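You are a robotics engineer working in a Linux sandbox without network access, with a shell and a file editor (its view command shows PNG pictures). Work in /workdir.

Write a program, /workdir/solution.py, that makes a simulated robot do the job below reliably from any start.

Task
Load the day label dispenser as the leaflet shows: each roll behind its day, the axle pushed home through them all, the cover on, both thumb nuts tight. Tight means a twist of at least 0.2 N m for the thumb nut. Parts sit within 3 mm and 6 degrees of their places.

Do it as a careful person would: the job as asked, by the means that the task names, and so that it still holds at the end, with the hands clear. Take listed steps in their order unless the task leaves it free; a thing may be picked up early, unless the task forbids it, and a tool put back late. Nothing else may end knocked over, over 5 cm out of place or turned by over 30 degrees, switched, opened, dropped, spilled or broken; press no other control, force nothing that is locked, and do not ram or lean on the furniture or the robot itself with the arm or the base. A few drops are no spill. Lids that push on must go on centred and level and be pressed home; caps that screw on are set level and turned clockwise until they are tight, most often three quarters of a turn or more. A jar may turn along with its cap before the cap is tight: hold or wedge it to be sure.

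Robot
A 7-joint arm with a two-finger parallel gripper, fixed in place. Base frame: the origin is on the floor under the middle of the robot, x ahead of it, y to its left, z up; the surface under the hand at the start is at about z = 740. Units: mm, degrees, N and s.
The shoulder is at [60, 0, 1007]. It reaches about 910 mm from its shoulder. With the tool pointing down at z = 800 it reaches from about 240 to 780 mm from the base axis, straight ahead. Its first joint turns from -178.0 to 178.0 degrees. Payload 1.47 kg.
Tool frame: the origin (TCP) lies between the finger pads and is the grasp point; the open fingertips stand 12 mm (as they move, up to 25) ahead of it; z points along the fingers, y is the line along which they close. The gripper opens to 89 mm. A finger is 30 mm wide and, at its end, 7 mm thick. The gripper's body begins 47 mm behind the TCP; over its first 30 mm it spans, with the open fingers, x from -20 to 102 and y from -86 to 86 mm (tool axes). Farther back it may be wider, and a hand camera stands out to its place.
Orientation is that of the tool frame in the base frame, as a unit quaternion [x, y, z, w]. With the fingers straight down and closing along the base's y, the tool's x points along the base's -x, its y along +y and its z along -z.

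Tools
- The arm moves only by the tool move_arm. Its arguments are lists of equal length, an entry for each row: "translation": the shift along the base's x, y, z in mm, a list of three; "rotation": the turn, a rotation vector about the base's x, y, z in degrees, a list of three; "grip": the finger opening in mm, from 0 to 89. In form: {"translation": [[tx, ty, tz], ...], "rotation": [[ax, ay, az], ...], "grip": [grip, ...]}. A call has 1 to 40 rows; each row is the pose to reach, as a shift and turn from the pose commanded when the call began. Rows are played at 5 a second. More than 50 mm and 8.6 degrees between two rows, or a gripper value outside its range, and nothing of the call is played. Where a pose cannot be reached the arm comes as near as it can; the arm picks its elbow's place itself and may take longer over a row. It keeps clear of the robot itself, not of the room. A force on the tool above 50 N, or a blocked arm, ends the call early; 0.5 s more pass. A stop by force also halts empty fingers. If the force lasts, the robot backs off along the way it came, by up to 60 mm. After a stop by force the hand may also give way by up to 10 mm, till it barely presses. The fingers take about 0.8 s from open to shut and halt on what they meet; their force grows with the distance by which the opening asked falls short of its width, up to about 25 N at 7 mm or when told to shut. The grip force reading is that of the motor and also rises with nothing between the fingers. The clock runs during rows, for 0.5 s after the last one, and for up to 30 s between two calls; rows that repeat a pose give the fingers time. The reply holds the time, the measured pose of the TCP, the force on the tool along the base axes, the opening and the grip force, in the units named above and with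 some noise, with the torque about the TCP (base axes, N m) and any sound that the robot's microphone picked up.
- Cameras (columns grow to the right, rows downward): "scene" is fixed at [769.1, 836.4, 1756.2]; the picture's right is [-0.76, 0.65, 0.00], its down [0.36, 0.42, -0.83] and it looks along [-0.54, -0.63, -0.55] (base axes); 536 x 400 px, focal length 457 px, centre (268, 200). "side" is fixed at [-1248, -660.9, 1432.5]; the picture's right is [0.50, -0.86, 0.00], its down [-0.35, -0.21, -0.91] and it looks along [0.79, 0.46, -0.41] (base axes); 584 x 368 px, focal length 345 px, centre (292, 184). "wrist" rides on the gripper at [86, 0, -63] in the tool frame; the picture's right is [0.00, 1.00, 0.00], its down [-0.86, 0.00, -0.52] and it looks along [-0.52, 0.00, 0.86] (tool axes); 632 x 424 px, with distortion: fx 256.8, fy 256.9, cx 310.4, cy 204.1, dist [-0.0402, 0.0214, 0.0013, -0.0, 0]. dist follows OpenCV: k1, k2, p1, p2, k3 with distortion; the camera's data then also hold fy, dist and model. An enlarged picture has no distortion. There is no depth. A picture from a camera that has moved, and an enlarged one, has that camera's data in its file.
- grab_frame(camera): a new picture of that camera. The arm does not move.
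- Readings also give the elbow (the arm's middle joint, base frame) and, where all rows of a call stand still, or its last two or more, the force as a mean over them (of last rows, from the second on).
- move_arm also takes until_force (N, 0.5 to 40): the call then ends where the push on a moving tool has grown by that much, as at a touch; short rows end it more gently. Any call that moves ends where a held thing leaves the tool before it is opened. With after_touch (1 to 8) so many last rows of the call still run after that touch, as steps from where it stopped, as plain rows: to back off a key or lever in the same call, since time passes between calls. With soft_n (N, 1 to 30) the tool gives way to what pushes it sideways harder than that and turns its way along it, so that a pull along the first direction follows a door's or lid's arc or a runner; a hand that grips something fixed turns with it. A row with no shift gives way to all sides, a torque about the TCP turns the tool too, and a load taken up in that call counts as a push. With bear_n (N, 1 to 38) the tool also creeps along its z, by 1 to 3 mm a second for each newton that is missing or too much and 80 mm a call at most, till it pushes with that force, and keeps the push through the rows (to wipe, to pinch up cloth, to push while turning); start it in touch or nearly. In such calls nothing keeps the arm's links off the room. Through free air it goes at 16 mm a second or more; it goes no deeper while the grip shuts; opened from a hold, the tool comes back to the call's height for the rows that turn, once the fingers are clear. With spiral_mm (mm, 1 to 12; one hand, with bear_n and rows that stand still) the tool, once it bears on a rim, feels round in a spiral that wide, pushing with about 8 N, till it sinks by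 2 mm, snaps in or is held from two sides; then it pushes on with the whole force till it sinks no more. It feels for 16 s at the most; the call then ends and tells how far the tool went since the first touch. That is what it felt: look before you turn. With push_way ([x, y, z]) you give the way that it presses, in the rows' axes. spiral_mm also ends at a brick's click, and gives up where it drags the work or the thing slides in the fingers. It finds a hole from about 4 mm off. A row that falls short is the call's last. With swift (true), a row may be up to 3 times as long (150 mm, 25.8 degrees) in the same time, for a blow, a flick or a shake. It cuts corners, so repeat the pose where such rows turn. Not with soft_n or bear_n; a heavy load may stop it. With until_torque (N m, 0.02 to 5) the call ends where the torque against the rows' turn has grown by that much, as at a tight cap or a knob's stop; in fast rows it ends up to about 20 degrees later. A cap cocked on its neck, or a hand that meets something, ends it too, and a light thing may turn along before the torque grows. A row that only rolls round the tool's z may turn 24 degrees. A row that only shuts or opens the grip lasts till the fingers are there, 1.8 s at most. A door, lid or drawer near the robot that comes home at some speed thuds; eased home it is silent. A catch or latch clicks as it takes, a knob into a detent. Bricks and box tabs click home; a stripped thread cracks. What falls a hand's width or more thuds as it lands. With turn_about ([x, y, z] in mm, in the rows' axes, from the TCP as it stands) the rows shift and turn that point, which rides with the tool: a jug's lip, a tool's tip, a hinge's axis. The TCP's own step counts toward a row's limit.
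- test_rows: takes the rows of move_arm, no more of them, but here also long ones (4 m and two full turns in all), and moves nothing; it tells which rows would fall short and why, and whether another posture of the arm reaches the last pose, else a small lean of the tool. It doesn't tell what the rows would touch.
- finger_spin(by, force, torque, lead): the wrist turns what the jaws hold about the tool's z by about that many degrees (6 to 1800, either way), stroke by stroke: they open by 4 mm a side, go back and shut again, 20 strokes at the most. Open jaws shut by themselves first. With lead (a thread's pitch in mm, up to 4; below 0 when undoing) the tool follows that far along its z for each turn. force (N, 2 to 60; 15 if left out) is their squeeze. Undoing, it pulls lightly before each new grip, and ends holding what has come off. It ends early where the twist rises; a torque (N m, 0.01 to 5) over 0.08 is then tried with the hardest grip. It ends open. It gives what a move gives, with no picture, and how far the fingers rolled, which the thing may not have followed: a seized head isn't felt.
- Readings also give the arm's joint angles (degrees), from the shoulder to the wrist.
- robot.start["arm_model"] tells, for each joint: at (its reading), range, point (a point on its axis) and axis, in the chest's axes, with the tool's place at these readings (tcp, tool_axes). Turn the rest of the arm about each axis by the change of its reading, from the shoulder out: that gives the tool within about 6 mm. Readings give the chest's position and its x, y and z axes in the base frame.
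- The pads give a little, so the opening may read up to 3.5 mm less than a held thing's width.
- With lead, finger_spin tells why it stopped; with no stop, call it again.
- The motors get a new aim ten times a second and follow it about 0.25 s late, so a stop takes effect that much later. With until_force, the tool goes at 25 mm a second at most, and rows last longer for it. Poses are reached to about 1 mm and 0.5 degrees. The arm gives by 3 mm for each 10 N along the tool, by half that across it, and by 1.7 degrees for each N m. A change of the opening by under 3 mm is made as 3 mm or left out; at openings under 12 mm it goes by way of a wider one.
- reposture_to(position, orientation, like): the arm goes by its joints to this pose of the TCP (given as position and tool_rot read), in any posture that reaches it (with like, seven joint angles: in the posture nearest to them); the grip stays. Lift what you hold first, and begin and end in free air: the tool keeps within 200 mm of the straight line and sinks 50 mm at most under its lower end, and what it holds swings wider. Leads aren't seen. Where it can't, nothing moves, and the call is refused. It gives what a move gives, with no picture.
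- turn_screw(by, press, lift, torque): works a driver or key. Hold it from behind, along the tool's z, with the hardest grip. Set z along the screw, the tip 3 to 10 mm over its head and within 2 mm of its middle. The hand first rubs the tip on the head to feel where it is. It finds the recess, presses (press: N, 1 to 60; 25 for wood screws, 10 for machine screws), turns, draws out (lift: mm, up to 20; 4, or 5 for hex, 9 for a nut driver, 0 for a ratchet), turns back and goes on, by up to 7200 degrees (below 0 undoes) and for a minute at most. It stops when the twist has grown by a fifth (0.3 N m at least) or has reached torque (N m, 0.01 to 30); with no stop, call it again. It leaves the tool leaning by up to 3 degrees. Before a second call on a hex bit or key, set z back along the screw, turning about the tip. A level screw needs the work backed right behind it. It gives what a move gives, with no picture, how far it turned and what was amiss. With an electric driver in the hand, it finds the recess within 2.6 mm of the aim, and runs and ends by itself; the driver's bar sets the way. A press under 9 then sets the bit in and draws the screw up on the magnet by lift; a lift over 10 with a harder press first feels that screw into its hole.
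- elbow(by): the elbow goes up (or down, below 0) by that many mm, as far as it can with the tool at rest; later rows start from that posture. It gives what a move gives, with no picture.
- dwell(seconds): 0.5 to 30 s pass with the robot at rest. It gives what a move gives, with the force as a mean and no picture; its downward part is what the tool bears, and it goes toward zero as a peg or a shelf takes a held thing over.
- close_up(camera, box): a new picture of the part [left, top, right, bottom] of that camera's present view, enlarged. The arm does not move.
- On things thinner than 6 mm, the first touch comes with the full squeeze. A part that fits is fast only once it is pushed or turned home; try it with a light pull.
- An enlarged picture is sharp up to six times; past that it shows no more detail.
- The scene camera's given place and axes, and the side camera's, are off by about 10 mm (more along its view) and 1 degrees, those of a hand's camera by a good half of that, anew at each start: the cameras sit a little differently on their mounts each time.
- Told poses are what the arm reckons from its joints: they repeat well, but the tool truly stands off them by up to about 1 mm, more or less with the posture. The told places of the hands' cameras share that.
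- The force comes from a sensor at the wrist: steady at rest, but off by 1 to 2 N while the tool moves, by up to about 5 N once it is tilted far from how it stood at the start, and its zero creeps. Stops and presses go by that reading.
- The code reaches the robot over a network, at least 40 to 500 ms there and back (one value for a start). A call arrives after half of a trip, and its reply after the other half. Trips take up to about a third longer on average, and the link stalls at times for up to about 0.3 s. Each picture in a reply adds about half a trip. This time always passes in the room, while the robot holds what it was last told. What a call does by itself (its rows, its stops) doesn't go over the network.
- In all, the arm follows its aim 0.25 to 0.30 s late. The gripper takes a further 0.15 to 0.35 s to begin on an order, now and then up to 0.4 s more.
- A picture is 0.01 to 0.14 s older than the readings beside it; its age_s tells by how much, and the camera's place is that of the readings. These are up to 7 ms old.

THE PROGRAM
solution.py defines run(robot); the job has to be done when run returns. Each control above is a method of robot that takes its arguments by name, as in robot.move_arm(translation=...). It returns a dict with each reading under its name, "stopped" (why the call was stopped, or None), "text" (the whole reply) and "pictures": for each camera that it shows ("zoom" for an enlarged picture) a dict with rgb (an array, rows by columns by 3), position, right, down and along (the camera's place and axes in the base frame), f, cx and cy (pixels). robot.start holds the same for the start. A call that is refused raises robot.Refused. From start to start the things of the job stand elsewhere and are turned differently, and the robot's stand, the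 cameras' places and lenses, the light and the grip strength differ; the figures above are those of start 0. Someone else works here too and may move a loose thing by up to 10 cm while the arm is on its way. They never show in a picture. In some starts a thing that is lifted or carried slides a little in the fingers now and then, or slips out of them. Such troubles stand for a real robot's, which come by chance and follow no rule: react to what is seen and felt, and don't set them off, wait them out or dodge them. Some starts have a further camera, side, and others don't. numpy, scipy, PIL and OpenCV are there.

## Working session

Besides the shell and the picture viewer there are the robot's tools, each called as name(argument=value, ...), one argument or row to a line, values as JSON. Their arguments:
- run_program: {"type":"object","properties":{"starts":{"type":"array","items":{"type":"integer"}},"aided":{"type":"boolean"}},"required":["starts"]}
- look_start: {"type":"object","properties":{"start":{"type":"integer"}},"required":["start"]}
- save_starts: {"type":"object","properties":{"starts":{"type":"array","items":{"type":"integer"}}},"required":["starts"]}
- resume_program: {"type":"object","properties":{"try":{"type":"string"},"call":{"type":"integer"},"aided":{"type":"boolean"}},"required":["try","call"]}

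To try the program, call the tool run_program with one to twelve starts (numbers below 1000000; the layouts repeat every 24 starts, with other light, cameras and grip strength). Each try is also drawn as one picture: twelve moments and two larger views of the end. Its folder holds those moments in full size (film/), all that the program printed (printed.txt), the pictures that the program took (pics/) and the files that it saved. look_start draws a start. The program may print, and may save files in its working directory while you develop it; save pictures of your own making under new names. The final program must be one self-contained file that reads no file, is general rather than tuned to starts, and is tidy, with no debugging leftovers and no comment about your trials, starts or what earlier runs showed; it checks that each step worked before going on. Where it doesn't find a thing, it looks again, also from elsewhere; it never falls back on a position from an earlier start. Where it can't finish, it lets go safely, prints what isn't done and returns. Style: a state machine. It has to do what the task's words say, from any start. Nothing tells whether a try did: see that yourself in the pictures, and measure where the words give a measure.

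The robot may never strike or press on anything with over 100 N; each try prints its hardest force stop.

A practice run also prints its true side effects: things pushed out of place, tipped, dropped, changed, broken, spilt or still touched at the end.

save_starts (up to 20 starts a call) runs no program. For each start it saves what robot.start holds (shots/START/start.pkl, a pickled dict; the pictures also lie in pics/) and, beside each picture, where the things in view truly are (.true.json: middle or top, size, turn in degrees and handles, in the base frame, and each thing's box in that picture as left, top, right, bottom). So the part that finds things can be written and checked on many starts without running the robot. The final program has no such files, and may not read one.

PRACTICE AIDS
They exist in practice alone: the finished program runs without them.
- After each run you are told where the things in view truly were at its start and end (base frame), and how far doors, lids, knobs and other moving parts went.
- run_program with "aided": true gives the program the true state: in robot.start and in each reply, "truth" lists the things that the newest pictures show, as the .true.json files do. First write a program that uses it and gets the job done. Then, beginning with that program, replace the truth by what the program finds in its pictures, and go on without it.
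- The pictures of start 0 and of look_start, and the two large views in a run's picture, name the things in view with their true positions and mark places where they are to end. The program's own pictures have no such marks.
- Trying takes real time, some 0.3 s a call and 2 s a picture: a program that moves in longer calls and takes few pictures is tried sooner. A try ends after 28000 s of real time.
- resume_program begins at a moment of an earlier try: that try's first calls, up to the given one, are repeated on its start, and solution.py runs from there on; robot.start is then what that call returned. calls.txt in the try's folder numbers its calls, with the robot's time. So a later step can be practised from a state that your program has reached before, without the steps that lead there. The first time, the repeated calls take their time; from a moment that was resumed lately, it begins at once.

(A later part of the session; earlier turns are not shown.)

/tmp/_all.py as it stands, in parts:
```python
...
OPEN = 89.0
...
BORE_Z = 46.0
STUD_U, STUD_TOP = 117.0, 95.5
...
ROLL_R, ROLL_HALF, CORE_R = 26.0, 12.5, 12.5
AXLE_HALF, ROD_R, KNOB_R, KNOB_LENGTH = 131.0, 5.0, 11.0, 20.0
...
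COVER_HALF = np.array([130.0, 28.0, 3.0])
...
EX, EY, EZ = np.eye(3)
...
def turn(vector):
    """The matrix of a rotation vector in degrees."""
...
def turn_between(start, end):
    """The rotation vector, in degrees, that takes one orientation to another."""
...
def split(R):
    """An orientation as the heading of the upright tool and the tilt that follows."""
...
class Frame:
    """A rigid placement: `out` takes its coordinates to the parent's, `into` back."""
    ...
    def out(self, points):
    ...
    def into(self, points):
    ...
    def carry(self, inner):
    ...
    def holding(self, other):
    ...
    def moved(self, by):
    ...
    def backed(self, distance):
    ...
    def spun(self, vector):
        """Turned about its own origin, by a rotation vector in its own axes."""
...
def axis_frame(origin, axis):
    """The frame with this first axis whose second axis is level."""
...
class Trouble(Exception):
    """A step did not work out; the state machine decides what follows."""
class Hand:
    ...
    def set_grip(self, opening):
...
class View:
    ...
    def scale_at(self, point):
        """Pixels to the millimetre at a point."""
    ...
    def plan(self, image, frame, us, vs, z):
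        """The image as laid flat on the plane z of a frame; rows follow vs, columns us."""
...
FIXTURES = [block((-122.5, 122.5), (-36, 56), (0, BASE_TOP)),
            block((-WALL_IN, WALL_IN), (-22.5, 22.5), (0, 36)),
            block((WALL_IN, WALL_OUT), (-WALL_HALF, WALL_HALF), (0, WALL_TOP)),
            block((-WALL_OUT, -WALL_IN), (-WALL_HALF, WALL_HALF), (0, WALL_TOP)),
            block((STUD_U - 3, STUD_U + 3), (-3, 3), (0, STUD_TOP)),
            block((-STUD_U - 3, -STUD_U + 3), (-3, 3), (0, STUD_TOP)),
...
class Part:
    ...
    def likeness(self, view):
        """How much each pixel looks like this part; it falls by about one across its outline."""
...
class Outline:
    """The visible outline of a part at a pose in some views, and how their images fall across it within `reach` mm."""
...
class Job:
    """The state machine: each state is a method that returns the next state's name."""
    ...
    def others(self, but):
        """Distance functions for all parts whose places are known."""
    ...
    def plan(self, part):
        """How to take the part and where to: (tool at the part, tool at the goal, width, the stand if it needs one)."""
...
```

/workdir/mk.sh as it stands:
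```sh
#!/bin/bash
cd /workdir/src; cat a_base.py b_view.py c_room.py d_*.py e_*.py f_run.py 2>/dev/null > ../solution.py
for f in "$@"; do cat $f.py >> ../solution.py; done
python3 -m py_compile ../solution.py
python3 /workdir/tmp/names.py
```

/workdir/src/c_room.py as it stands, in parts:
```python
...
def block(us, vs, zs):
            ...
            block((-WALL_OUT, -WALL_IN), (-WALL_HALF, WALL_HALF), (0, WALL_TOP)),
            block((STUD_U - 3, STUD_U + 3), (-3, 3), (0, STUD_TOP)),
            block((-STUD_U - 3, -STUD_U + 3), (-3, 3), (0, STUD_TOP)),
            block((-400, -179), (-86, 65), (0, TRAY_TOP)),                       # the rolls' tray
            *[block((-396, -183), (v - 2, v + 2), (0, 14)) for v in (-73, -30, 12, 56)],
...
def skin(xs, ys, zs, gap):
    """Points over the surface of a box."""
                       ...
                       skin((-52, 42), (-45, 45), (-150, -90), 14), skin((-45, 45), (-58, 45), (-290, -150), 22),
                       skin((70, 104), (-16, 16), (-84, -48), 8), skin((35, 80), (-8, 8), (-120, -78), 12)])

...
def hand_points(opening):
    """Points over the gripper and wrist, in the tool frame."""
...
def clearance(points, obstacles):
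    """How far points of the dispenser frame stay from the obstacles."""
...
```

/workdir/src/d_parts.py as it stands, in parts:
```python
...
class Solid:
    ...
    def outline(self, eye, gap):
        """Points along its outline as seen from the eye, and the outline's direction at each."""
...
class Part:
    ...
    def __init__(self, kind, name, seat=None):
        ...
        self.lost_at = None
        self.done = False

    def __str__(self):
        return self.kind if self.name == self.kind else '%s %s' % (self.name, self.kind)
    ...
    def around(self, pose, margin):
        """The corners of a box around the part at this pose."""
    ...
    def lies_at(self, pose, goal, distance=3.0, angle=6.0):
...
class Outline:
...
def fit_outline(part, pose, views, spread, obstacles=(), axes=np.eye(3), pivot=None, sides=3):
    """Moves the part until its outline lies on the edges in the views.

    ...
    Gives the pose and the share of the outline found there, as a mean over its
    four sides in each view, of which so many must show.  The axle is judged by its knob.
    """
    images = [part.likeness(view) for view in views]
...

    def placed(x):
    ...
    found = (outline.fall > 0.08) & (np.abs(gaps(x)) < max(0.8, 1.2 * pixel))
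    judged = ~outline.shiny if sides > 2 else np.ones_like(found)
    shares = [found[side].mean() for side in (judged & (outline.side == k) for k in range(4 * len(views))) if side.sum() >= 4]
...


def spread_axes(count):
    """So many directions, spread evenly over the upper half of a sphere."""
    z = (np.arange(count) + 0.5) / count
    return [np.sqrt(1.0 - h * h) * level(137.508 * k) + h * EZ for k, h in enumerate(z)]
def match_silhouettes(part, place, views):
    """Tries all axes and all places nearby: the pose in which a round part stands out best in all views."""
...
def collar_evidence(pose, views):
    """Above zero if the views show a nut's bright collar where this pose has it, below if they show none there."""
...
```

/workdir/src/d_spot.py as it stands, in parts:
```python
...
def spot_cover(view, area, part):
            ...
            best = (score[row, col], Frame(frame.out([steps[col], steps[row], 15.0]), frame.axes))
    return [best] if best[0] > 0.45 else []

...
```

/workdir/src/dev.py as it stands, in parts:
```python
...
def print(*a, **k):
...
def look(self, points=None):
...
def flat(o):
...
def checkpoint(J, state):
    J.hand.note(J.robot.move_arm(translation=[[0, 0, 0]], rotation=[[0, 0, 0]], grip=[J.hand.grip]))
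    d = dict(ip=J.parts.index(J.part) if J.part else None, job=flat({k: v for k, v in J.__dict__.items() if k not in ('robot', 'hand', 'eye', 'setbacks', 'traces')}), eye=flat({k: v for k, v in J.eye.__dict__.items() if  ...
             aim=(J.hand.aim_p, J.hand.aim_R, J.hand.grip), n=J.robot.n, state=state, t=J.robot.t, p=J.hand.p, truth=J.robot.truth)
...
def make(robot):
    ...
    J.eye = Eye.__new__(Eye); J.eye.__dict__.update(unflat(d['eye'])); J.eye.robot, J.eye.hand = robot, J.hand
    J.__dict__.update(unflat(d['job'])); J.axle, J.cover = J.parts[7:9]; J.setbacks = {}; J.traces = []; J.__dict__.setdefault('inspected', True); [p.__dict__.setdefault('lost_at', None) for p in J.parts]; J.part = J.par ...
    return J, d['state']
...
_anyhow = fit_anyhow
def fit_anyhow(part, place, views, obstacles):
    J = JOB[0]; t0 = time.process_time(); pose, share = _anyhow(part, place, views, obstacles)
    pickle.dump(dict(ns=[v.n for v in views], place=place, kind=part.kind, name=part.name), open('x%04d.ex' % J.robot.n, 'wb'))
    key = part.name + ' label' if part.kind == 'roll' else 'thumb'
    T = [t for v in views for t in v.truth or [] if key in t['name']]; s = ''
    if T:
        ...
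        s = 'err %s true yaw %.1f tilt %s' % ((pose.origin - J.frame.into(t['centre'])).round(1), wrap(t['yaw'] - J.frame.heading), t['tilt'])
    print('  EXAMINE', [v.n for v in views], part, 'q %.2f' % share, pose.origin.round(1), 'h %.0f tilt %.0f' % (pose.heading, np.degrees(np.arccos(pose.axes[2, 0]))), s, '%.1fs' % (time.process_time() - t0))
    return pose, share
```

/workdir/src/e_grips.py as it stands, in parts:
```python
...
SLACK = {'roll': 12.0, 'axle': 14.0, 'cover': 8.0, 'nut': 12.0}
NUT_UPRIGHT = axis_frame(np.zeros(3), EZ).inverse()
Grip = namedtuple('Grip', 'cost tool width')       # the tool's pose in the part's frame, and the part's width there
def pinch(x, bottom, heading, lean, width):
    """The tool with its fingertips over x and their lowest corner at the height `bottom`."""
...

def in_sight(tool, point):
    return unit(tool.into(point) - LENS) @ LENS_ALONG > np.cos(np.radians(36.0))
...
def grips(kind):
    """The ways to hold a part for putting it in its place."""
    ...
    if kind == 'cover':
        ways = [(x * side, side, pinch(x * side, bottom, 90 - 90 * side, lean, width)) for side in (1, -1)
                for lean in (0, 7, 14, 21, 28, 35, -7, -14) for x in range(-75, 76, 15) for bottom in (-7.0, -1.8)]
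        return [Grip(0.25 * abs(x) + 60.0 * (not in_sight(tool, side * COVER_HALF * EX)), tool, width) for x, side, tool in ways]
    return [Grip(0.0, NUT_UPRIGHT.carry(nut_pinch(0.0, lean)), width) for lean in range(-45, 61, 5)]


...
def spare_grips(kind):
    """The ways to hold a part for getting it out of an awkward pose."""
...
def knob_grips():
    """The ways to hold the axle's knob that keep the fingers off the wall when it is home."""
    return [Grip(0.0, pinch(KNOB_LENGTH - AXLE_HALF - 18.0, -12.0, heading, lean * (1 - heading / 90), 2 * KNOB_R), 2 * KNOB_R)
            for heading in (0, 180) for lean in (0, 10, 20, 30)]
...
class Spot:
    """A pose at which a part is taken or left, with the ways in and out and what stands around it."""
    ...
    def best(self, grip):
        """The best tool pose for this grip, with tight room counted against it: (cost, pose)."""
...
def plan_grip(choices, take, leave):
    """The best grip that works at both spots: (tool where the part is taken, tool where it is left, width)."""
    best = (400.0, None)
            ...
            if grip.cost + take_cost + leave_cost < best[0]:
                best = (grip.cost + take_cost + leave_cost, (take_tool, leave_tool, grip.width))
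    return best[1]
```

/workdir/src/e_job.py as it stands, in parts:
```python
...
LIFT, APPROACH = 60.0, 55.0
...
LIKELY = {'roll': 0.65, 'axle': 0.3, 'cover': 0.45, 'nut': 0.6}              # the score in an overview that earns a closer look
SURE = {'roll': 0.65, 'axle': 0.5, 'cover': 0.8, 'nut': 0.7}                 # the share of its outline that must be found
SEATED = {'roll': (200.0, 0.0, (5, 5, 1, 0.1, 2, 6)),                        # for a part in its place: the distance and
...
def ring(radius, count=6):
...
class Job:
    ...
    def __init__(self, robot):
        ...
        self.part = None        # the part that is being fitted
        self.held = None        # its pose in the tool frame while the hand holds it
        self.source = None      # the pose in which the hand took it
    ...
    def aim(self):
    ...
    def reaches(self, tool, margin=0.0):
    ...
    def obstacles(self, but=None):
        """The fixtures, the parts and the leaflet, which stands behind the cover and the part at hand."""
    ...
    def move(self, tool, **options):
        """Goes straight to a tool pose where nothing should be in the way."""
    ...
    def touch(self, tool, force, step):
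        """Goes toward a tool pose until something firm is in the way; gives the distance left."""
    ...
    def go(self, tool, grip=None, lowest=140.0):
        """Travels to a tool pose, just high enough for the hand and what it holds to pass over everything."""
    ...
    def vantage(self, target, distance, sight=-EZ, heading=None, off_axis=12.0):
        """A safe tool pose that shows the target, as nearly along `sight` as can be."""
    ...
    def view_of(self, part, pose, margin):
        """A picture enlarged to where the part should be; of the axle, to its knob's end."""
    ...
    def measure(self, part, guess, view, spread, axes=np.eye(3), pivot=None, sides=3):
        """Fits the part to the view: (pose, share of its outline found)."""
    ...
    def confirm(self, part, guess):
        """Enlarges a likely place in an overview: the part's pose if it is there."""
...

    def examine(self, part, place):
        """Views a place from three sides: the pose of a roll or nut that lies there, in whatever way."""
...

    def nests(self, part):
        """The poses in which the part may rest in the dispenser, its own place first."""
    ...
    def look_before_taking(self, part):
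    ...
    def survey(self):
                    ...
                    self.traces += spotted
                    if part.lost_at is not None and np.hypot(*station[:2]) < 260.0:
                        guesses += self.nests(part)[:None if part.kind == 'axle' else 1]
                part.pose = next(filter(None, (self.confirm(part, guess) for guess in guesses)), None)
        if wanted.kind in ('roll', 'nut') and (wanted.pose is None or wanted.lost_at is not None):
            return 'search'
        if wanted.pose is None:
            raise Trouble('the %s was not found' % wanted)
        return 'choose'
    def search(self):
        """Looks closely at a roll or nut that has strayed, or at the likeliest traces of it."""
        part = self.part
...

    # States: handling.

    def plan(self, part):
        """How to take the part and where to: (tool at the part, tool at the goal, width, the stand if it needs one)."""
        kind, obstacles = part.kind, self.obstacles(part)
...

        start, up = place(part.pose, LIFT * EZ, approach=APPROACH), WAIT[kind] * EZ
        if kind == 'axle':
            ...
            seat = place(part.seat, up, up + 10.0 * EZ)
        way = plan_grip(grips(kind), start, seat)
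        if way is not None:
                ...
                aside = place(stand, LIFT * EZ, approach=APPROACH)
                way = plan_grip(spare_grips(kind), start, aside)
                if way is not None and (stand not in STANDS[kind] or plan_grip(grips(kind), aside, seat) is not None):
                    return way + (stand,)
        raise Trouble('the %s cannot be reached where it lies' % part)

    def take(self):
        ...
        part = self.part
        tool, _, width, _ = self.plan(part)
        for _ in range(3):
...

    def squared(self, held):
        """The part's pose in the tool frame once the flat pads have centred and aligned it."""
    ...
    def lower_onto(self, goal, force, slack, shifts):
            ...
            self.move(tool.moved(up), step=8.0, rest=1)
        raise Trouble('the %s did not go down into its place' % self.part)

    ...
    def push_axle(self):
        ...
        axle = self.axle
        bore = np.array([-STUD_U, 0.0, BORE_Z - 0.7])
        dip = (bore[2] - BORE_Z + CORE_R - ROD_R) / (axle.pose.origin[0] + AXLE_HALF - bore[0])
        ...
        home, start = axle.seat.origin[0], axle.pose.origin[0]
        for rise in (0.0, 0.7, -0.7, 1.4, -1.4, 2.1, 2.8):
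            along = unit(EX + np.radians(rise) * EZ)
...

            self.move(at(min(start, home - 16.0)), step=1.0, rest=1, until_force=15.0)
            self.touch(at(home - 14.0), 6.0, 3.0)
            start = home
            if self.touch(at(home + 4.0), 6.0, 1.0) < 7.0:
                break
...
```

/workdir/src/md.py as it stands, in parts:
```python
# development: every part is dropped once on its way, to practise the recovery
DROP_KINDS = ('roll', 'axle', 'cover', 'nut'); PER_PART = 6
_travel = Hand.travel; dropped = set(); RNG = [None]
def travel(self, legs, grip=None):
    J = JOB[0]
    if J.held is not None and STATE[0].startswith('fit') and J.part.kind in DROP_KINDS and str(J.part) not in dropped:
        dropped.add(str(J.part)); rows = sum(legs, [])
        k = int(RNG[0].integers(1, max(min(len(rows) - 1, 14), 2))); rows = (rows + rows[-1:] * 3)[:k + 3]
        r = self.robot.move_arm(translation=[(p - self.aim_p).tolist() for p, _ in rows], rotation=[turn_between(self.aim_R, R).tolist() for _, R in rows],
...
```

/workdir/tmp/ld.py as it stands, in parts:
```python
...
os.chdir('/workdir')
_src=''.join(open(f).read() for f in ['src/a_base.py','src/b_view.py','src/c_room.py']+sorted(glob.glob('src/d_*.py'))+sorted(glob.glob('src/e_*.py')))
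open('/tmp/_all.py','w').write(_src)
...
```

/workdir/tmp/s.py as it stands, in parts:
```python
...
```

View /workdir/tmp/a.png

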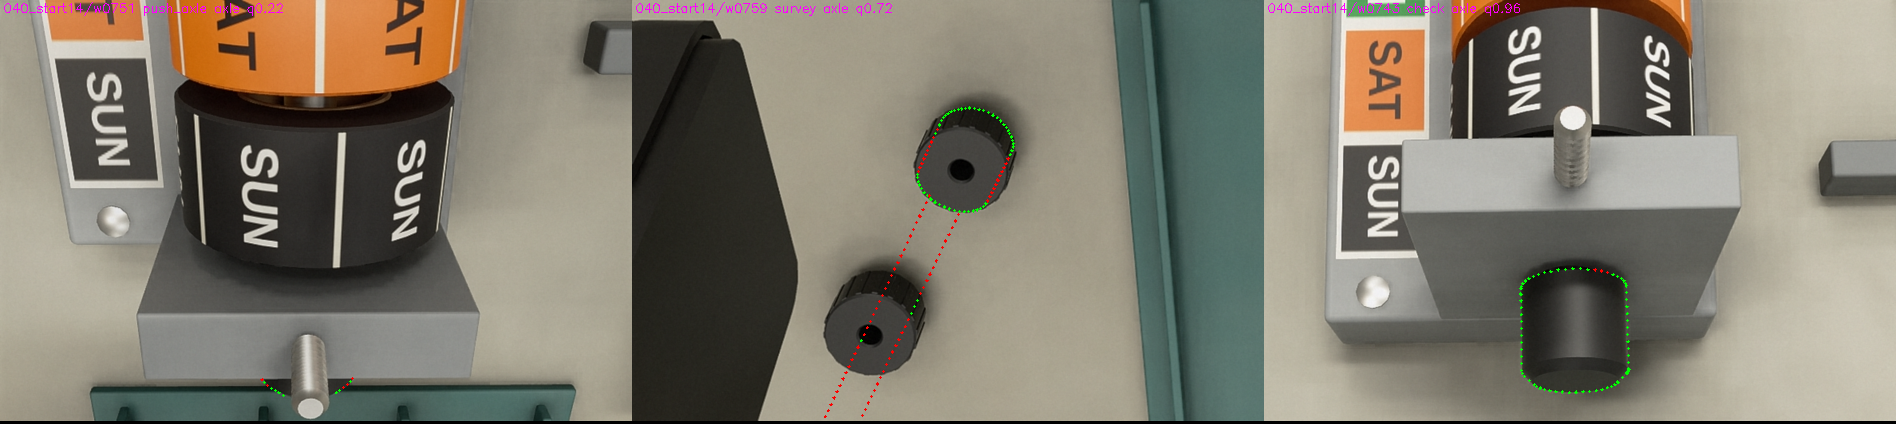

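```bash
cd /workdir && cat tmp/t21.py; cat > tmp/t22.py <<'EOF'
exec(open('tmp/ld.py').read())
f=sorted(glob.glob('runs/040_start1/c04[2-3]*.ck'))[0]; d=pickle.load(open(f,'rb')); print(f)
J=Job.__new__(Job); J.__dict__.update(unflat(d['job'])); J.axle,J.cover=J.parts[7:9]; J.part=J.parts[d['ip']]; J.setbacks={}
tool,goal,w,stand=J.plan(J.part)
print(goal.origin, goal.axes[:,2], goal.axes[:,0])
top=np.array([[-117+a,0,z] for a in (-3,0,3) for z in (90,95.5)])
print(goal.into(top))
EOF
python3 tmp/t22.py
```

```text
exec(open('/workdir/tmp/ld.py').read())
def job_at(f):
    d=pickle.load(open(f,'rb')); J=Job.__new__(Job); J.__dict__.update(unflat(d['job'])); J.axle,J.cover=J.parts[7:9]; J.part=J.parts[d['ip']]; return J,d
def desc(J,r):
    t,l,w,s=r
    return 'w%.0f take h%.0f tilt %s leave h%.0f tilt %s stand %s'%(w,split(t.axes)[0],split(t.axes)[1][:2].round(0),split(l.axes)[0],split(l.axes)[1][:2].round(0),None if s is None else (s.origin,s.axes[:,0].round(1)))
if __name__=='__main__':
  for a in sys.argv[1:]:
    r,n=a.split(':'); r=r.replace('_','_start')
    for f in sorted(glob.glob('runs/%s/c%s.ck'%(r,'%04d'%int(n) if n else '*'))):
        J,d=job_at(f)
        if d['state']!='take': continue
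        t0=time.process_time()
        try: s=desc(J,J.plan(J.part))
        except Trouble as e: s=str(e)
        print(f[5:-3],J.part,J.part.pose.origin.round(0),s,'%.1fs'%(time.process_time()-t0))
runs/040_start1/c0424.ck
[-71.11   0.    58.57] [ 0.41 -0.   -0.91] [-0.91  0.   -0.41]
[[ 31.88  -0.   -48.6 ]
 [ 29.64  -0.   -53.62]
 [ 29.14  -0.   -47.38]
 [ 26.9   -0.   -52.4 ]
 [ 26.4   -0.   -46.16]
 [ 24.16  -0.   -51.18]]
```

```bash
cd /workdir && cat > tmp/t23.py <<'EOF'
exec(open('tmp/ld.py').read())
import re
from multiprocessing import Pool
jobs=[]
for run in sorted(glob.glob('runs/0[2-4]*_start*')):
    if not os.path.exists(run+'/log.txt'): continue
    st=''
    for l in open(run+'/log.txt'):
        if l.startswith('STATE'): st=l.split()[1]
        m=re.match(r'  MEASURE (w\d+) axle q ([\d.]+)',l)
        if m and st in('survey','take') and float(m[2])>0.4: jobs.append((run+'/'+m[1]+'.pk',st,l))
def one(j):
    f,st,l=j
    try:
        v=load(f)
        if not v.extra or v.extra['kind']!='axle': return None
        J,pose,q=refit(v)
        o=Outline([v],[J.part.likeness(v)],J.part,pose,max(1.0,2/v.scale_at(pose.origin)),FIXTURES+J.others(J.part))
        found=(o.fall>0.08)&(np.abs(o.edge)<1.2)
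        T=true_of(v,'axle'); err=np.linalg.norm(T[0][0][:2]-pose.origin[:2]) if T else 999
        return f[5:-3],st,q,found[o.shiny].mean() if o.shiny.any() else -1,int(o.shiny.sum()),err,pose.origin.round(0)
    except Exception as e: return None
with Pool(6) as P: R=[r for r in P.map(one,jobs) if r]
print(len(R))
for r in sorted(R,key=lambda r:(r[5]>8,r[2]+r[3])):
    if r[5]>8 or r[2]<0.8 or r[3]<0.5: print('%s %s q %.2f rod %.2f n %d err %.1f %s'%r)
EOF
nproc; python3 tmp/t23.py 2>&1 | tail -70
```

```text
2
103
040_start14/w0796 survey q 0.97 rod -1.00 n 0 err 1.9 [-15.  -1.  46.]
022_start1/w0039 survey q 0.56 rod 0.18 n 76 err 3.9 [-67. 182.   8.]
022_start1/w0043 survey q 0.90 rod 0.01 n 80 err 2.2 [-72. 183.   8.]
023_start1/w0156 take q 0.54 rod 0.41 n 51 err 2.2 [-70. 183.   8.]
033_start19/w0033 survey q 1.00 rod 0.00 n 75 err 0.4 [-65. 180.   8.]
035_start19/w0033 survey q 1.00 rod 0.00 n 77 err 0.4 [-65. 180.   8.]
037_start67/w0031 survey q 1.00 rod 0.00 n 75 err 2.1 [-65. 179.   8.]
033_start2/w0045 survey q 0.99 rod 0.07 n 75 err 2.8 [ 17. 193.   8.]
027_start1/w0157 take q 0.58 rod 0.48 n 52 err 1.9 [-69. 183.   8.]
040_start2/w0043 survey q 0.99 rod 0.08 n 76 err 3.1 [ 14. 193.   8.]
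040_start14/w0678 survey q 1.00 rod 0.07 n 85 err 2.4 [-98. 188.   8.]
036_start59/w0037 survey q 1.00 rod 0.10 n 62 err 0.6 [-182.  227.    8.]
026_start1/w0157 take q 0.55 rod 0.56 n 52 err 2.0 [-69. 183.   8.]
040_start2/w0204 survey q 1.00 rod 0.14 n 79 err 1.8 [ 15. 194.   8.]
040_start14/w0351 survey q 1.00 rod 0.14 n 71 err 2.0 [ 68. 178.   8.]
040_start2/w0135 survey q 1.00 rod 0.16 n 77 err 1.5 [ 15. 194.   8.]
040_start2/w0539 survey q 1.00 rod 0.17 n 54 err 2.5 [-133.  186.    8.]
040_start14/w0512 survey q 1.00 rod 0.17 n 70 err 3.0 [ 69. 177.   8.]
040_start2/w0040 survey q 0.51 rod 0.68 n 79 err 7.4 [ 14. 188.   8.]
033_start0/w0038 survey q 1.00 rod 0.20 n 50 err 1.7 [-22. 207.   8.]
033_start2/w0038 survey q 0.52 rod 0.68 n 77 err 7.7 [ 13. 187.   8.]
040_start14/w0684 take q 0.93 rod 0.29 n 52 err 1.9 [-98. 189.   8.]
040_start1/w0383 survey q 0.87 rod 0.35 n 80 err 0.4 [-58. 189.   8.]
033_start2/w0179 take q 1.00 rod 0.23 n 47 err 1.5 [ 15. 194.   8.]
036_start62/w0180 take q 0.83 rod 0.40 n 52 err 1.2 [-60. 165.   8.]
040_start1/w0121 survey q 0.72 rod 0.52 n 89 err 1.5 [-68. 184.   8.]
040_start2/w0524 take q 0.99 rod 0.26 n 46 err 0.2 [-125.  214.    8.]
040_start2/w0545 take q 1.00 rod 0.25 n 44 err 0.6 [-131.  187.    9.]
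040_start2/w0503 take q 1.00 rod 0.26 n 46 err 1.1 [ 16. 194.   9.]
040_start14/w0664 take q 0.80 rod 0.50 n 50 err 1.7 [-60. 170.   8.]
040_start1/w0281 survey q 0.75 rod 0.58 n 93 err 1.3 [-69. 184.   8.]
040_start14/w0224 survey q 0.44 rod 0.90 n 90 err 3.1 [ 65. 179.   8.]
037_start51/w0361 survey q 1.00 rod 0.36 n 58 err 1.5 [-173.  150.    8.]
035_start4/w0031 survey q 1.00 rod 0.38 n 40 err 3.6 [ -8. 104.   8.]
035_start8/w0166 take q 1.00 rod 0.38 n 52 err 0.9 [-45. 127.   8.]
037_start51/w0374 survey q 1.00 rod 0.39 n 59 err 1.5 [-173.  150.    8.]
036_start62/w0166 take q 0.99 rod 0.42 n 50 err 1.4 [ 68. 178.   8.]
040_start2/w0518 survey q 0.96 rod 0.45 n 51 err 2.8 [-128.  213.    8.]
040_start1/w0334 survey q 0.98 rod 0.43 n 88 err 1.2 [-69. 184.   8.]
036_start57/w0031 survey q 1.00 rod 0.43 n 44 err 1.1 [-10. 102.  17.]
040_start1/w0062 survey q 0.95 rod 0.48 n 91 err 1.5 [-68. 184.   8.]
033_start0/w0170 take q 0.98 rod 0.47 n 53 err 1.5 [-22. 207.   8.]
035_start13/w0036 survey q 1.00 rod 0.46 n 89 err 1.7 [-80. 193.   8.]
035_start19/w0165 take q 1.00 rod 0.46 n 52 err 0.7 [-66. 180.   8.]
035_start13/w0168 take q 0.99 rod 0.48 n 52 err 0.7 [-80. 193.   8.]
040_start14/w0650 take q 1.00 rod 0.49 n 49 err 2.1 [ 69. 178.   9.]
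040_start2/w0422 survey q 1.00 rod 0.49 n 75 err 1.1 [ 16. 194.   8.]
040_start1/w0187 survey q 0.78 rod 0.73 n 88 err 1.1 [-69. 184.   8.]
040_start1/w0032 survey q 0.68 rod 0.83 n 89 err 0.6 [-69. 184.   8.]
040_start14/w0405 survey q 0.70 rod 1.00 n 70 err 2.8 [ 68. 177.   8.]
040_start14/w0463 survey q 0.77 rod 1.00 n 55 err 2.6 [ 68. 177.   8.]
033_start2/w0041 survey q 0.59 rod -1.00 n 0 err 178.8 [ 0. 17.  8.]
040_start14/w0791 survey q 0.42 rod 0.02 n 60 err 139.5 [-110.  103.    8.]
033_start2/w0039 survey q 0.44 rod 0.00 n 61 err 177.7 [-101.   60.    8.]
040_start14/w0545 survey q 0.45 rod 0.00 n 55 err 281.0 [-125.  384.    8.]
033_start0/w0032 survey q 0.46 rod 0.00 n 80 err 165.4 [-133.   86.    8.]
033_start2/w0032 survey q 0.47 rod 0.02 n 48 err 186.7 [136.  53.   8.]
040_start2/w0034 survey q 0.47 rod 0.03 n 65 err 179.1 [134.  60.   8.]
036_start59/w0031 survey q 0.50 rod 0.03 n 78 err 223.6 [-281.   26.    8.]
033_start2/w0031 survey q 0.53 rod 0.00 n 76 err 277.3 [-217.   42.    8.]
040_start2/w0033 survey q 0.51 rod 0.03 n 76 err 278.2 [-218.   46.    8.]
036_start63/w0032 survey q 0.56 rod 0.02 n 52 err 225.2 [-269.   -1.    8.]
040_start14/w0780 take q 0.54 rod 0.08 n 48 err 361.6 [-336.  167.    6.]
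036_start53/w0031 survey q 0.54 rod 0.09 n 81 err 323.2 [-224.  118.    8.]
040_start14/w0225 survey q 0.58 rod 0.06 n 71 err 194.5 [-111.  104.    8.]
036_start63/w0170 take q 0.66 rod 0.04 n 45 err 225.4 [-268.   -2.    9.]
040_start14/w0759 survey q 0.72 rod 0.06 n 67 err 361.0 [-336.  167.    8.]
```

```bash
cd /workdir && cp -r src src_bak3 && cat tmp/ed.py && python3 tmp/s.py 040_14 805 817 823 826 830 834 && grep -h "MEASURE.*axle" runs/03[3-6]*/log.txt | awk '$8!=""' | grep " 4[56]\.[0-9 ]*\] moved" | awk '{print $5}' | sort | uniq -c | head -20
```

```text
class F:
    def __init__(s,p): s.p='/workdir/src/'+p; s.s=open(s.p).read()
    def sub(s,a,b,cnt=1):
        assert s.s.count(a)>=1, a
        s.s=s.s.replace(a,b,cnt); s.save(); return s
    def between(s,a,b,new):
        i=s.s.index(a); j=s.s.index(b,i) if b else len(s.s)
        s.s=s.s[:i]+new+s.s[j:]; s.save(); return s
    def save(s): open(s.p,'w').write(s.s)
      1 0.77
      1 0.81
      2 0.84
      2 0.85
      1 0.86
      2 0.88
      1 0.90
      2 0.91
      1 0.92
      1 0.97
      1 0.99
     14 1.00
```

View /workdir/tmp/a.png

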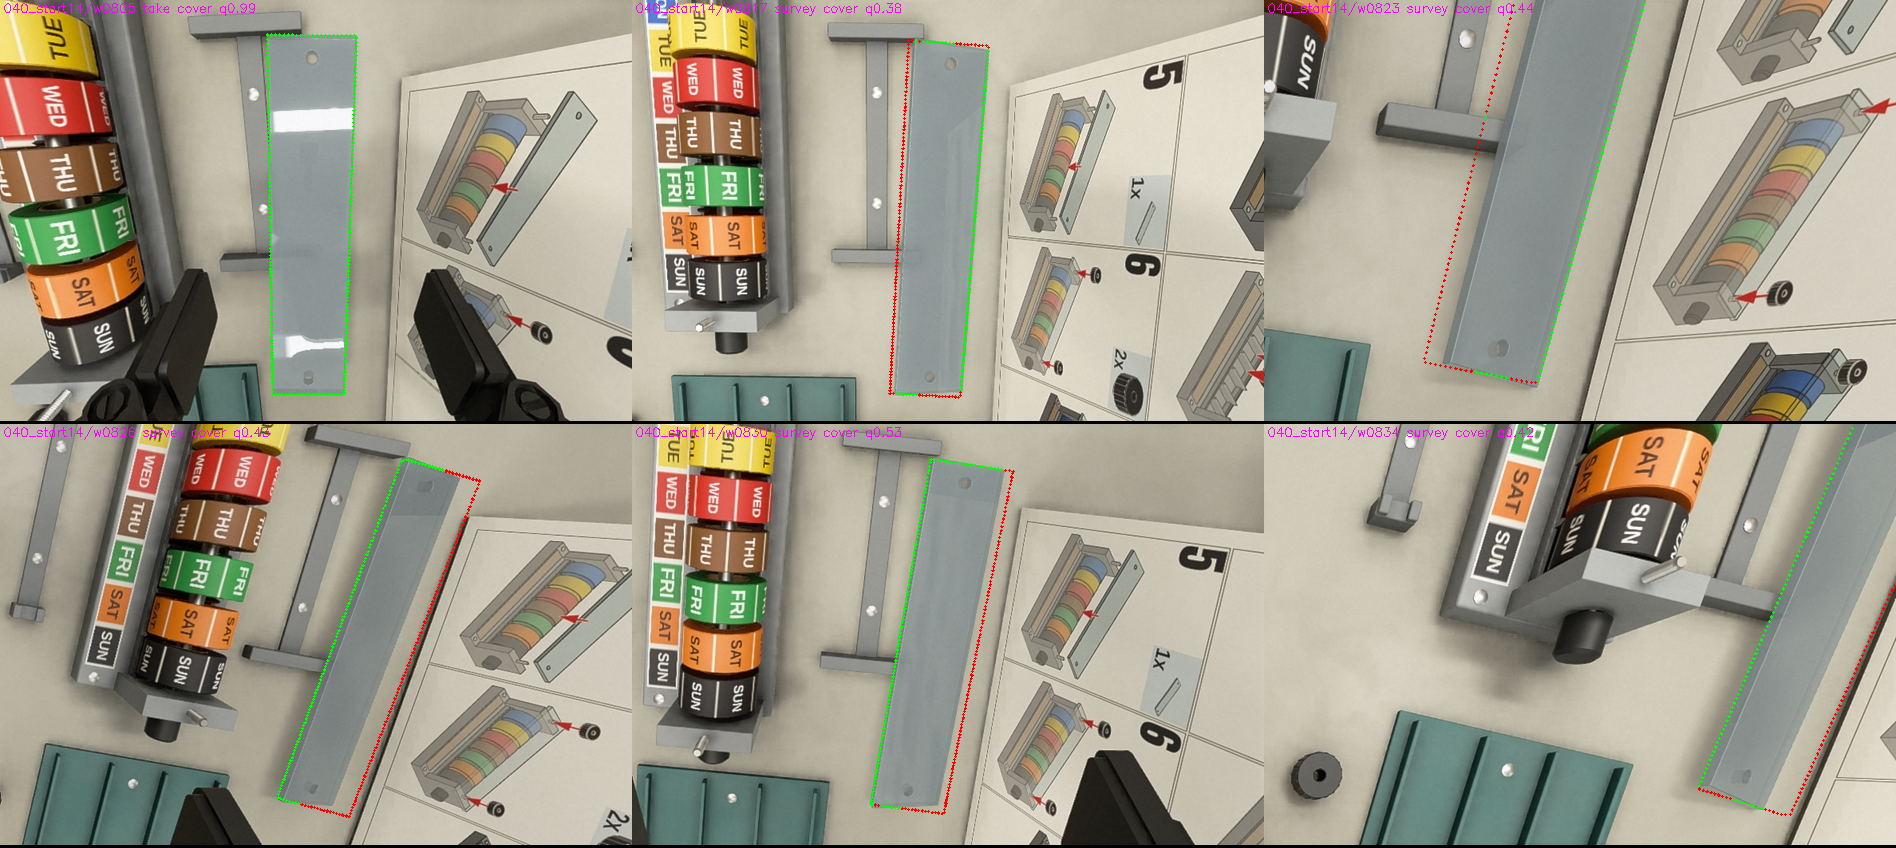

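```bash
cd /workdir && cat > tmp/e1.py <<'EOF'
exec(open('/workdir/tmp/ed.py').read())
c=F('c_room.py')
c.sub("skin((70, 104), (-16, 16), (-84, -48), 8), skin((35, 80), (-8, 8), (-120, -78), 12)])",
      "skin((24, 104), (-18, 18), (-84, -47), 8), skin((35, 80), (-8, 8), (-120, -78), 12)])")
c.sub("""            block((STUD_U - 3, STUD_U + 3), (-3, 3), (0, STUD_TOP)),
            block((-STUD_U - 3, -STUD_U + 3), (-3, 3), (0, STUD_TOP)),
""","""            *[block((u - 5, u + 5), (-5, 5), (0, STUD_TOP)) for u in (STUD_U, -STUD_U)],
""")
d=F('d_parts.py')
d.sub("""    four sides in each view, of which so many must show.  The axle is judged by its knob.
""","""    four sides in each view, of which so many must show.  The axle's shiny rod only adds to its knob's share.
""")
d.between("    judged = ~outline.shiny if sides","\n\ndef spread_axes","""    dull = [~outline.shiny & (outline.side == k) for k in range(4 * len(views))]
    shares = [found[side].mean() for side in dull if side.sum() >= 4]
    return placed(x), float(np.sum(shares) / max(len(shares), sides) + 0.7 * found[outline.shiny].sum() / max(outline.shiny.sum(), 30))
""")
d.between("def fit_anyhow(",None,'''def fit_anyhow(part, guess, views, obstacles):
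    """Fits a roll, a nut or the cover that lies near the guess in any way: its pose and the share of its outline found."""
    def fit(pose, spread):
        return fit_outline(part, pose, views, spread, obstacles, pose.axes, sides=2 * len(views) + 1)

    if part.kind == 'cover':
        fits = [fit(guess.moved(0.25 * abs(tilt) * EZ).spun(tilt * EX), (10, 12, 12, 12, 8, 3)) for tilt in (0, 20, -20, 40, -40)]
        return fit(max(fits, key=lambda fit: fit[1])[0], (3, 3, 3, 5, 2, 1))
    pose = match_silhouettes(part, guess.origin + 10.0 * EZ, views)
    poses = [pose] if part.kind == 'roll' else [pose, pose.moved(5.5 * pose.axes[:, 0]).spun(180.0 * EZ)]
    return max((fit(pose, (4, 3, 3, 0.01, 12, 12)) for pose in poses), key=lambda fit: fit[1] + 0.3 * collar_evidence(fit[0], views))
''')
s=F('d_spot.py')
s.sub("return [best] if best[0] > 0.45 else []","return [best] if best[0] > 0.2 else []")
g=F('e_grips.py')
g.between("        ways = [(x * side, side, pinch(","    return [Grip(0.0, NUT_UPRIGHT","""        ways = [(x * side, side, pinch(x * side, bottom, 90 - 90 * side, lean, width)) for side in (1, -1)
                for lean in (0, 7, 14, 21, 28, 35, -7, -14) for x in range(-75, 76, 15) for bottom in (-7.0, -1.8)]
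        return [Grip(0.25 * abs(x) + 60.0 * (not in_sight(tool, side * COVER_HALF * EX)) + 10.0 * abs(skew), skewed(tool, skew), width)
                for x, side, tool in ways for skew in ((0, 8, -8, 16, -16) if abs(x) < 50 else (0,))]
""")
g.sub('''def in_sight(''','''def skewed(tool, angle):
    """A grip across the cover, turned about the long edge at which that lifts the finger."""
    edge = np.sign(angle) * COVER_HALF[1] * EY + COVER_HALF[2] * EZ
    return Frame(edge, turn(-angle * EX)).carry(tool.moved(-edge))


def in_sight(''')
g.sub("(tool where the part is taken, tool where it is left, width)","(grip, tool where the part is taken, tool where it is left)")
g.sub("(take_tool, leave_tool, grip.width))","(grip, take_tool, leave_tool))")
g.sub("KNOB_LENGTH - AXLE_HALF - 18.0, -12.0","KNOB_LENGTH - AXLE_HALF - 19.5, -12.0")
j=F('e_job.py')
j.sub("SURE = {'roll': 0.65, 'axle': 0.5,","SURE = {'roll': 0.65, 'axle': 0.75,")
j.between("    def examine(self, part, place):","    def nests(",'''    def examine(self, part, guess):
        """Views a place from three sides: the pose of the part if it lies there, in whatever way."""
        views, box = [], part.around(guess, 25.0)
        for side in ring(0.55, 3):
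            self.go(self.vantage(guess.origin, 160.0 + 0.6 * np.ptp(box, axis=0).max(), side - EZ), OPEN)
            views.append(self.eye.look(box))
        pose, share = fit_anyhow(part, guess, views, FIXTURES + self.others(part))
        return pose if share > 0.6 and clearance(pose.origin[None], FIXTURES[-1:] + self.others(part)) > 0.0 else None

''')
j.between("                    if part.lost_at is not None and np.hypot(*station[:2]) < 260.0:","        if wanted.pose is None:\n","""                    if part.lost_at is not None and np.hypot(*station[:2]) < 260.0:
                        guesses += self.nests(part)[:None if part.kind == 'axle' else 1]
                part.pose = next(filter(None, (self.confirm(part, guess) for guess in guesses)), None)
        if wanted.kind != 'axle' and (wanted.pose is None or wanted.lost_at is not None):
            return 'search'
""")
j.between('''        """Looks closely at a roll or nut that has strayed''','''    # States: handling.''','''        """Looks closely at a part that has strayed, or at the likeliest traces of it."""
        part = self.part
        if part.pose is not None:
            if not part.lies_at(part.pose, part.seat, 9.0, 15.0):
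                part.pose = self.examine(part, part.pose) or part.pose
            return 'choose'
        places = []
        for _, guess in sorted(self.traces, key=lambda trace: -trace[0]):
            if len(places) < 5 and all(np.linalg.norm(guess.origin - place) > 35.0 for place in places):
                places.append(guess.origin)
                part.pose = self.examine(part, guess)
                if part.pose is not None:
                    return 'choose'
        raise Trouble('the %s was not found' % part)

''')
j.sub("(tool at the part, tool at the goal, width, the stand if it needs one)","(grip, tool at the part, tool at the goal, the stand if it needs one)")
j.sub("""        start, up = place(part.pose""","""        def untried(choices):
            return [grip for grip in choices if all(np.abs(grip.tool.axes - axes).max() > 0.05 for axes in part.bad_grips)]

        start, up = place(part.pose""")
j.sub("way = plan_grip(grips(kind), start, seat)","way = plan_grip(untried(grips(kind)), start, seat)")
j.sub("way = plan_grip(spare_grips(kind), start, aside)","way = plan_grip(untried(spare_grips(kind)), start, aside)")
j.sub("""        raise Trouble('the %s cannot be reached where it lies' % part)""","""        part.bad_grips = []
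        raise Trouble('the %s cannot be reached where it lies' % part)""")
j.between("        tool, _, width, _ = self.plan(part)","    def squared(",'''        self.grip, tool, _, _ = self.plan(part)
        for _ in range(3):
            hover, opening = tool.backed(APPROACH + 20.0), min(self.grip.width + 30.0, OPEN)
            if not self.reaches(hover) or clearance(hover.out(hand_points(opening)), self.obstacles()) < 3.0:
                hover = tool.moved(LIFT * EZ)
            self.go(hover, opening)
            self.look_before_taking(part)
            planned, (self.grip, tool, self.target, self.stand) = tool, self.plan(part)
            if np.linalg.norm(turn_between(planned.axes, tool.axes)) < 25.0 and np.linalg.norm(planned.origin - tool.origin) < 25.0:
                break
        else:
            self.go(tool.moved(LIFT * EZ))
        self.source = tool
        self.close_on(tool)
        self.move(self.aim.moved(LIFT * EZ), step=10.0, until_force=15.0)
        return 'fit_' + part.kind if self.stand is None else self.setback('the %s needs a better grip' % part, 'set_aside')

    def bad_grip(self, reason):
        """A trouble for which the grip may be to blame, so that the next try takes another."""
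        self.part.bad_grips.append(self.grip.tool.axes)
        return Trouble(reason % self.part)

    def close_on(self, tool):
        """Comes down on the part along the fingers and closes them on it."""
        self.move(tool.backed(APPROACH), step=15.0, rest=2, grip=self.grip.width + SLACK[self.part.kind])
        if self.touch(tool, 5.0, 4.0) > 2.0:
            raise self.bad_grip('the fingers met something beside the %s')
        self.hand.set_grip(0.0)
        if abs(self.hand.width - self.grip.width + 0.5) > 3.0:
            raise Trouble('the fingers did not close on the %s' % self.part)
        self.held = self.squared(self.aim.holding(self.part.pose))

''')
j.sub("raise Trouble('the %s did not go down into its place' % self.part)","raise self.bad_grip('the %s did not go down into its place')")
j.sub("""        self.held = None        # its pose""","""        self.grip = None        # the way in which the hand takes it
        self.held = None        # its pose""")
j.between("        bore = np.array([-STUD_U, 0.0, BORE_Z - 0.7])","        for rise in (0.0, 0.7",'''        bore, home = np.array([-STUD_U, 0.0, BORE_Z - 0.7]), axle.seat.origin[0]

        def plan(pose):
            ends = [Spot(self.frame, 'axle', p, self.obstacles(axle), [LIFT * EZ]) for p in (pose, axle.seat)]
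            way = plan_grip(knob_grips(), *ends)
            if way is None:
                raise Trouble('the knob of the axle cannot be reached')
            return way

        if axle.pose.origin[0] < home - 25.0:
            along = EX - (bore[2] - BORE_Z + CORE_R - ROD_R) / (axle.pose.origin[0] + AXLE_HALF - bore[0]) * EZ
            guess = axis_frame(bore + (axle.pose.origin[0] - bore[0]) * along, along)
            self.go(plan(guess)[1].backed(70.0), 60.0)
            axle.pose, share = self.measure(axle, guess, self.view_of(axle, guess, 12.0), (10, 2.5, 1, 0.01, 0.5, 2), pivot=bore)
            if share < 0.6:
                raise Trouble('the knob of the axle is not seen at the bore')
        else:
            self.go(plan(axle.pose)[1].backed(70.0), 60.0)
        self.grip, tool, self.target = plan(axle.pose)
        self.close_on(tool)
        start = axle.pose.origin[0]
''')
j.sub("""            self.move(at(min(start, home - 16.0)), step=1.0, rest=1, until_force=15.0)
            self.touch(at(home - 14.0), 6.0, 3.0)
            start = home
""","""            self.move(at(start), step=1.0, rest=1, until_force=15.0)
            self.touch(at(max(start, home - 14.0)), 6.0, 3.0)
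            start = home - 16.0
""")
d.sub("""        self.done = False

    def __str__""","""        self.bad_grips = []
        self.done = False

    def __str__""")
v=F('dev.py')
v.sub("[p.__dict__.setdefault('lost_at', None) for p in J.parts]","[(p.__dict__.setdefault('lost_at', None), p.__dict__.setdefault('bad_grips', [])) for p in J.parts]")
v.sub("('robot', 'hand', 'eye', 'setbacks', 'traces')","('robot', 'hand', 'eye', 'setbacks', 'traces', 'grip')")
v.sub("pickle.dump(dict(ns=[v.n for v in views], place=place,","pickle.dump(dict(ns=[v.n for v in views], place=flat(place),")
v.sub("key = part.name + ' label' if part.kind == 'roll' else 'thumb'\n    T = [t for v","key = part.name + ' label' if part.kind == 'roll' else 'cover' if part.kind == 'cover' else 'thumb'\n    T = [t for v")
v.sub("np.degrees(np.arccos(pose.axes[2, 0]))), s, '%.1fs'","np.degrees(np.arccos(pose.axes[2, 2 if part.kind == 'cover' else 0]))), s, '%.1fs'")
EOF
python3 tmp/e1.py && ./mk.sh dev md && grep -n "FIXTURES\[" src/*.py
cat > tmp/t24.py <<'EOF'
exec(open('tmp/ld.py').read())
V=[load('runs/040_start14/w%04d.pk'%n) for n in (817,823,826)]
J=job_for(V[0]); part=J.cover
for g in [v.extra['guess'] for v in V]:
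    t0=time.process_time(); pose,q=fit_anyhow(part,g,V,FIXTURES+J.others(part))
    print(g.origin,pose.origin,pose.axes[:,2],q,true_of(V[0],'cover'),time.process_time()-t0)
d=pickle.load(open('runs/040_start14/c0803.ck','rb'))
J=Job.__new__(Job); J.__dict__.update(unflat(d['job'])); J.axle,J.cover=J.parts[7:9]; J.part=J.cover
for p in J.parts: p.bad_grips=[]
for P in (J.cover.pose,pose):
    J.cover.pose=P; t0=time.process_time()
    try:
        g,t,l,s=J.plan(J.cover); print(g.cost,t.origin,t.axes[:,2],l.origin,l.axes[:,2],s)
    except Trouble as e: print(e)
    print(time.process_time()-t0)
EOF
python3 tmp/t24.py
```

```text
src/e_job.py:171:        if clearance(guess.out([part.solids[0].middle]), FIXTURES[:4] + self.others(part)) < 0.0:
src/e_job.py:175:        return pose if share > SURE[part.kind] + 0.05 and (nested or clearance(pose.out(part.skin), FIXTURES[:4]) > -6.0) else None
src/e_job.py:184:        return pose if share > 0.6 and clearance(pose.origin[None], FIXTURES[-1:] + self.others(part)) > 0.0 else None
[ -56.92 -149.67   15.  ] [ -58.22 -150.35   12.99] [-0.01 -0.27  0.96] 0.9076739147877718 [(array([ -57.99, -148.24,   10.91]), 177.0286285700197, 17)] 2.89550665
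[ -58.43 -143.47   15.  ] [ -58.22 -150.35   12.99] [-0.01 -0.27  0.96] 0.9085565273208698 [(array([ -57.99, -148.24,   10.91]), 177.0286285700197, 17)] 2.9451383690000004
[ -58.31 -146.38   15.  ] [ -58.22 -150.35   12.99] [-0.01 -0.27  0.96] 0.906791302254674 [(array([ -57.99, -148.24,   10.91]), 177.0286285700197, 17)] 2.9017192300000003
7.5 [ -31.58 -137.13   36.36] [ 0.28 -0.01 -0.96] [ 22.22   0.   104.85] [ 0.36  0.   -0.93] None
0.4290930900000003
7.5 [ -36.29 -157.9    35.89] [ 0.37  0.24 -0.9 ] [ 22.22   0.   104.85] [ 0.36  0.   -0.93] None
0.37153955999999866
```

```bash
cd /workdir && cat > tmp/e2.py <<'EOF'
exec(open('/workdir/tmp/ed.py').read())
g=F('e_grips.py')
g.sub("turned about the long edge at which that lifts the finger.","turned about one long edge so that the other finger reaches deeper.")
g.sub("Frame(edge, turn(-angle * EX))","Frame(edge, turn(angle * EX))")
m=F('md.py')
m.sub("DROP_KINDS = ('roll', 'axle', 'cover', 'nut'); PER_PART = 6","DROPS = dict(roll=0, axle=3, cover=4, nut=2); PER_PART = 4")
m.sub("dropped = set()","dropped = []")
m.sub("J.part.kind in DROP_KINDS and str(J.part) not in dropped:\n        dropped.add(str(J.part)); rows","dropped.count(str(J.part)) < DROPS[J.part.kind]:\n        dropped.append(str(J.part)); J.setbacks[J.part] = -1; rows")
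m.sub("max(min(len(rows) - 1, 14), 2)","max(len(rows) - 1, 2)")
EOF
python3 tmp/e2.py && ./mk.sh dev md
```

```text
(no output)
```

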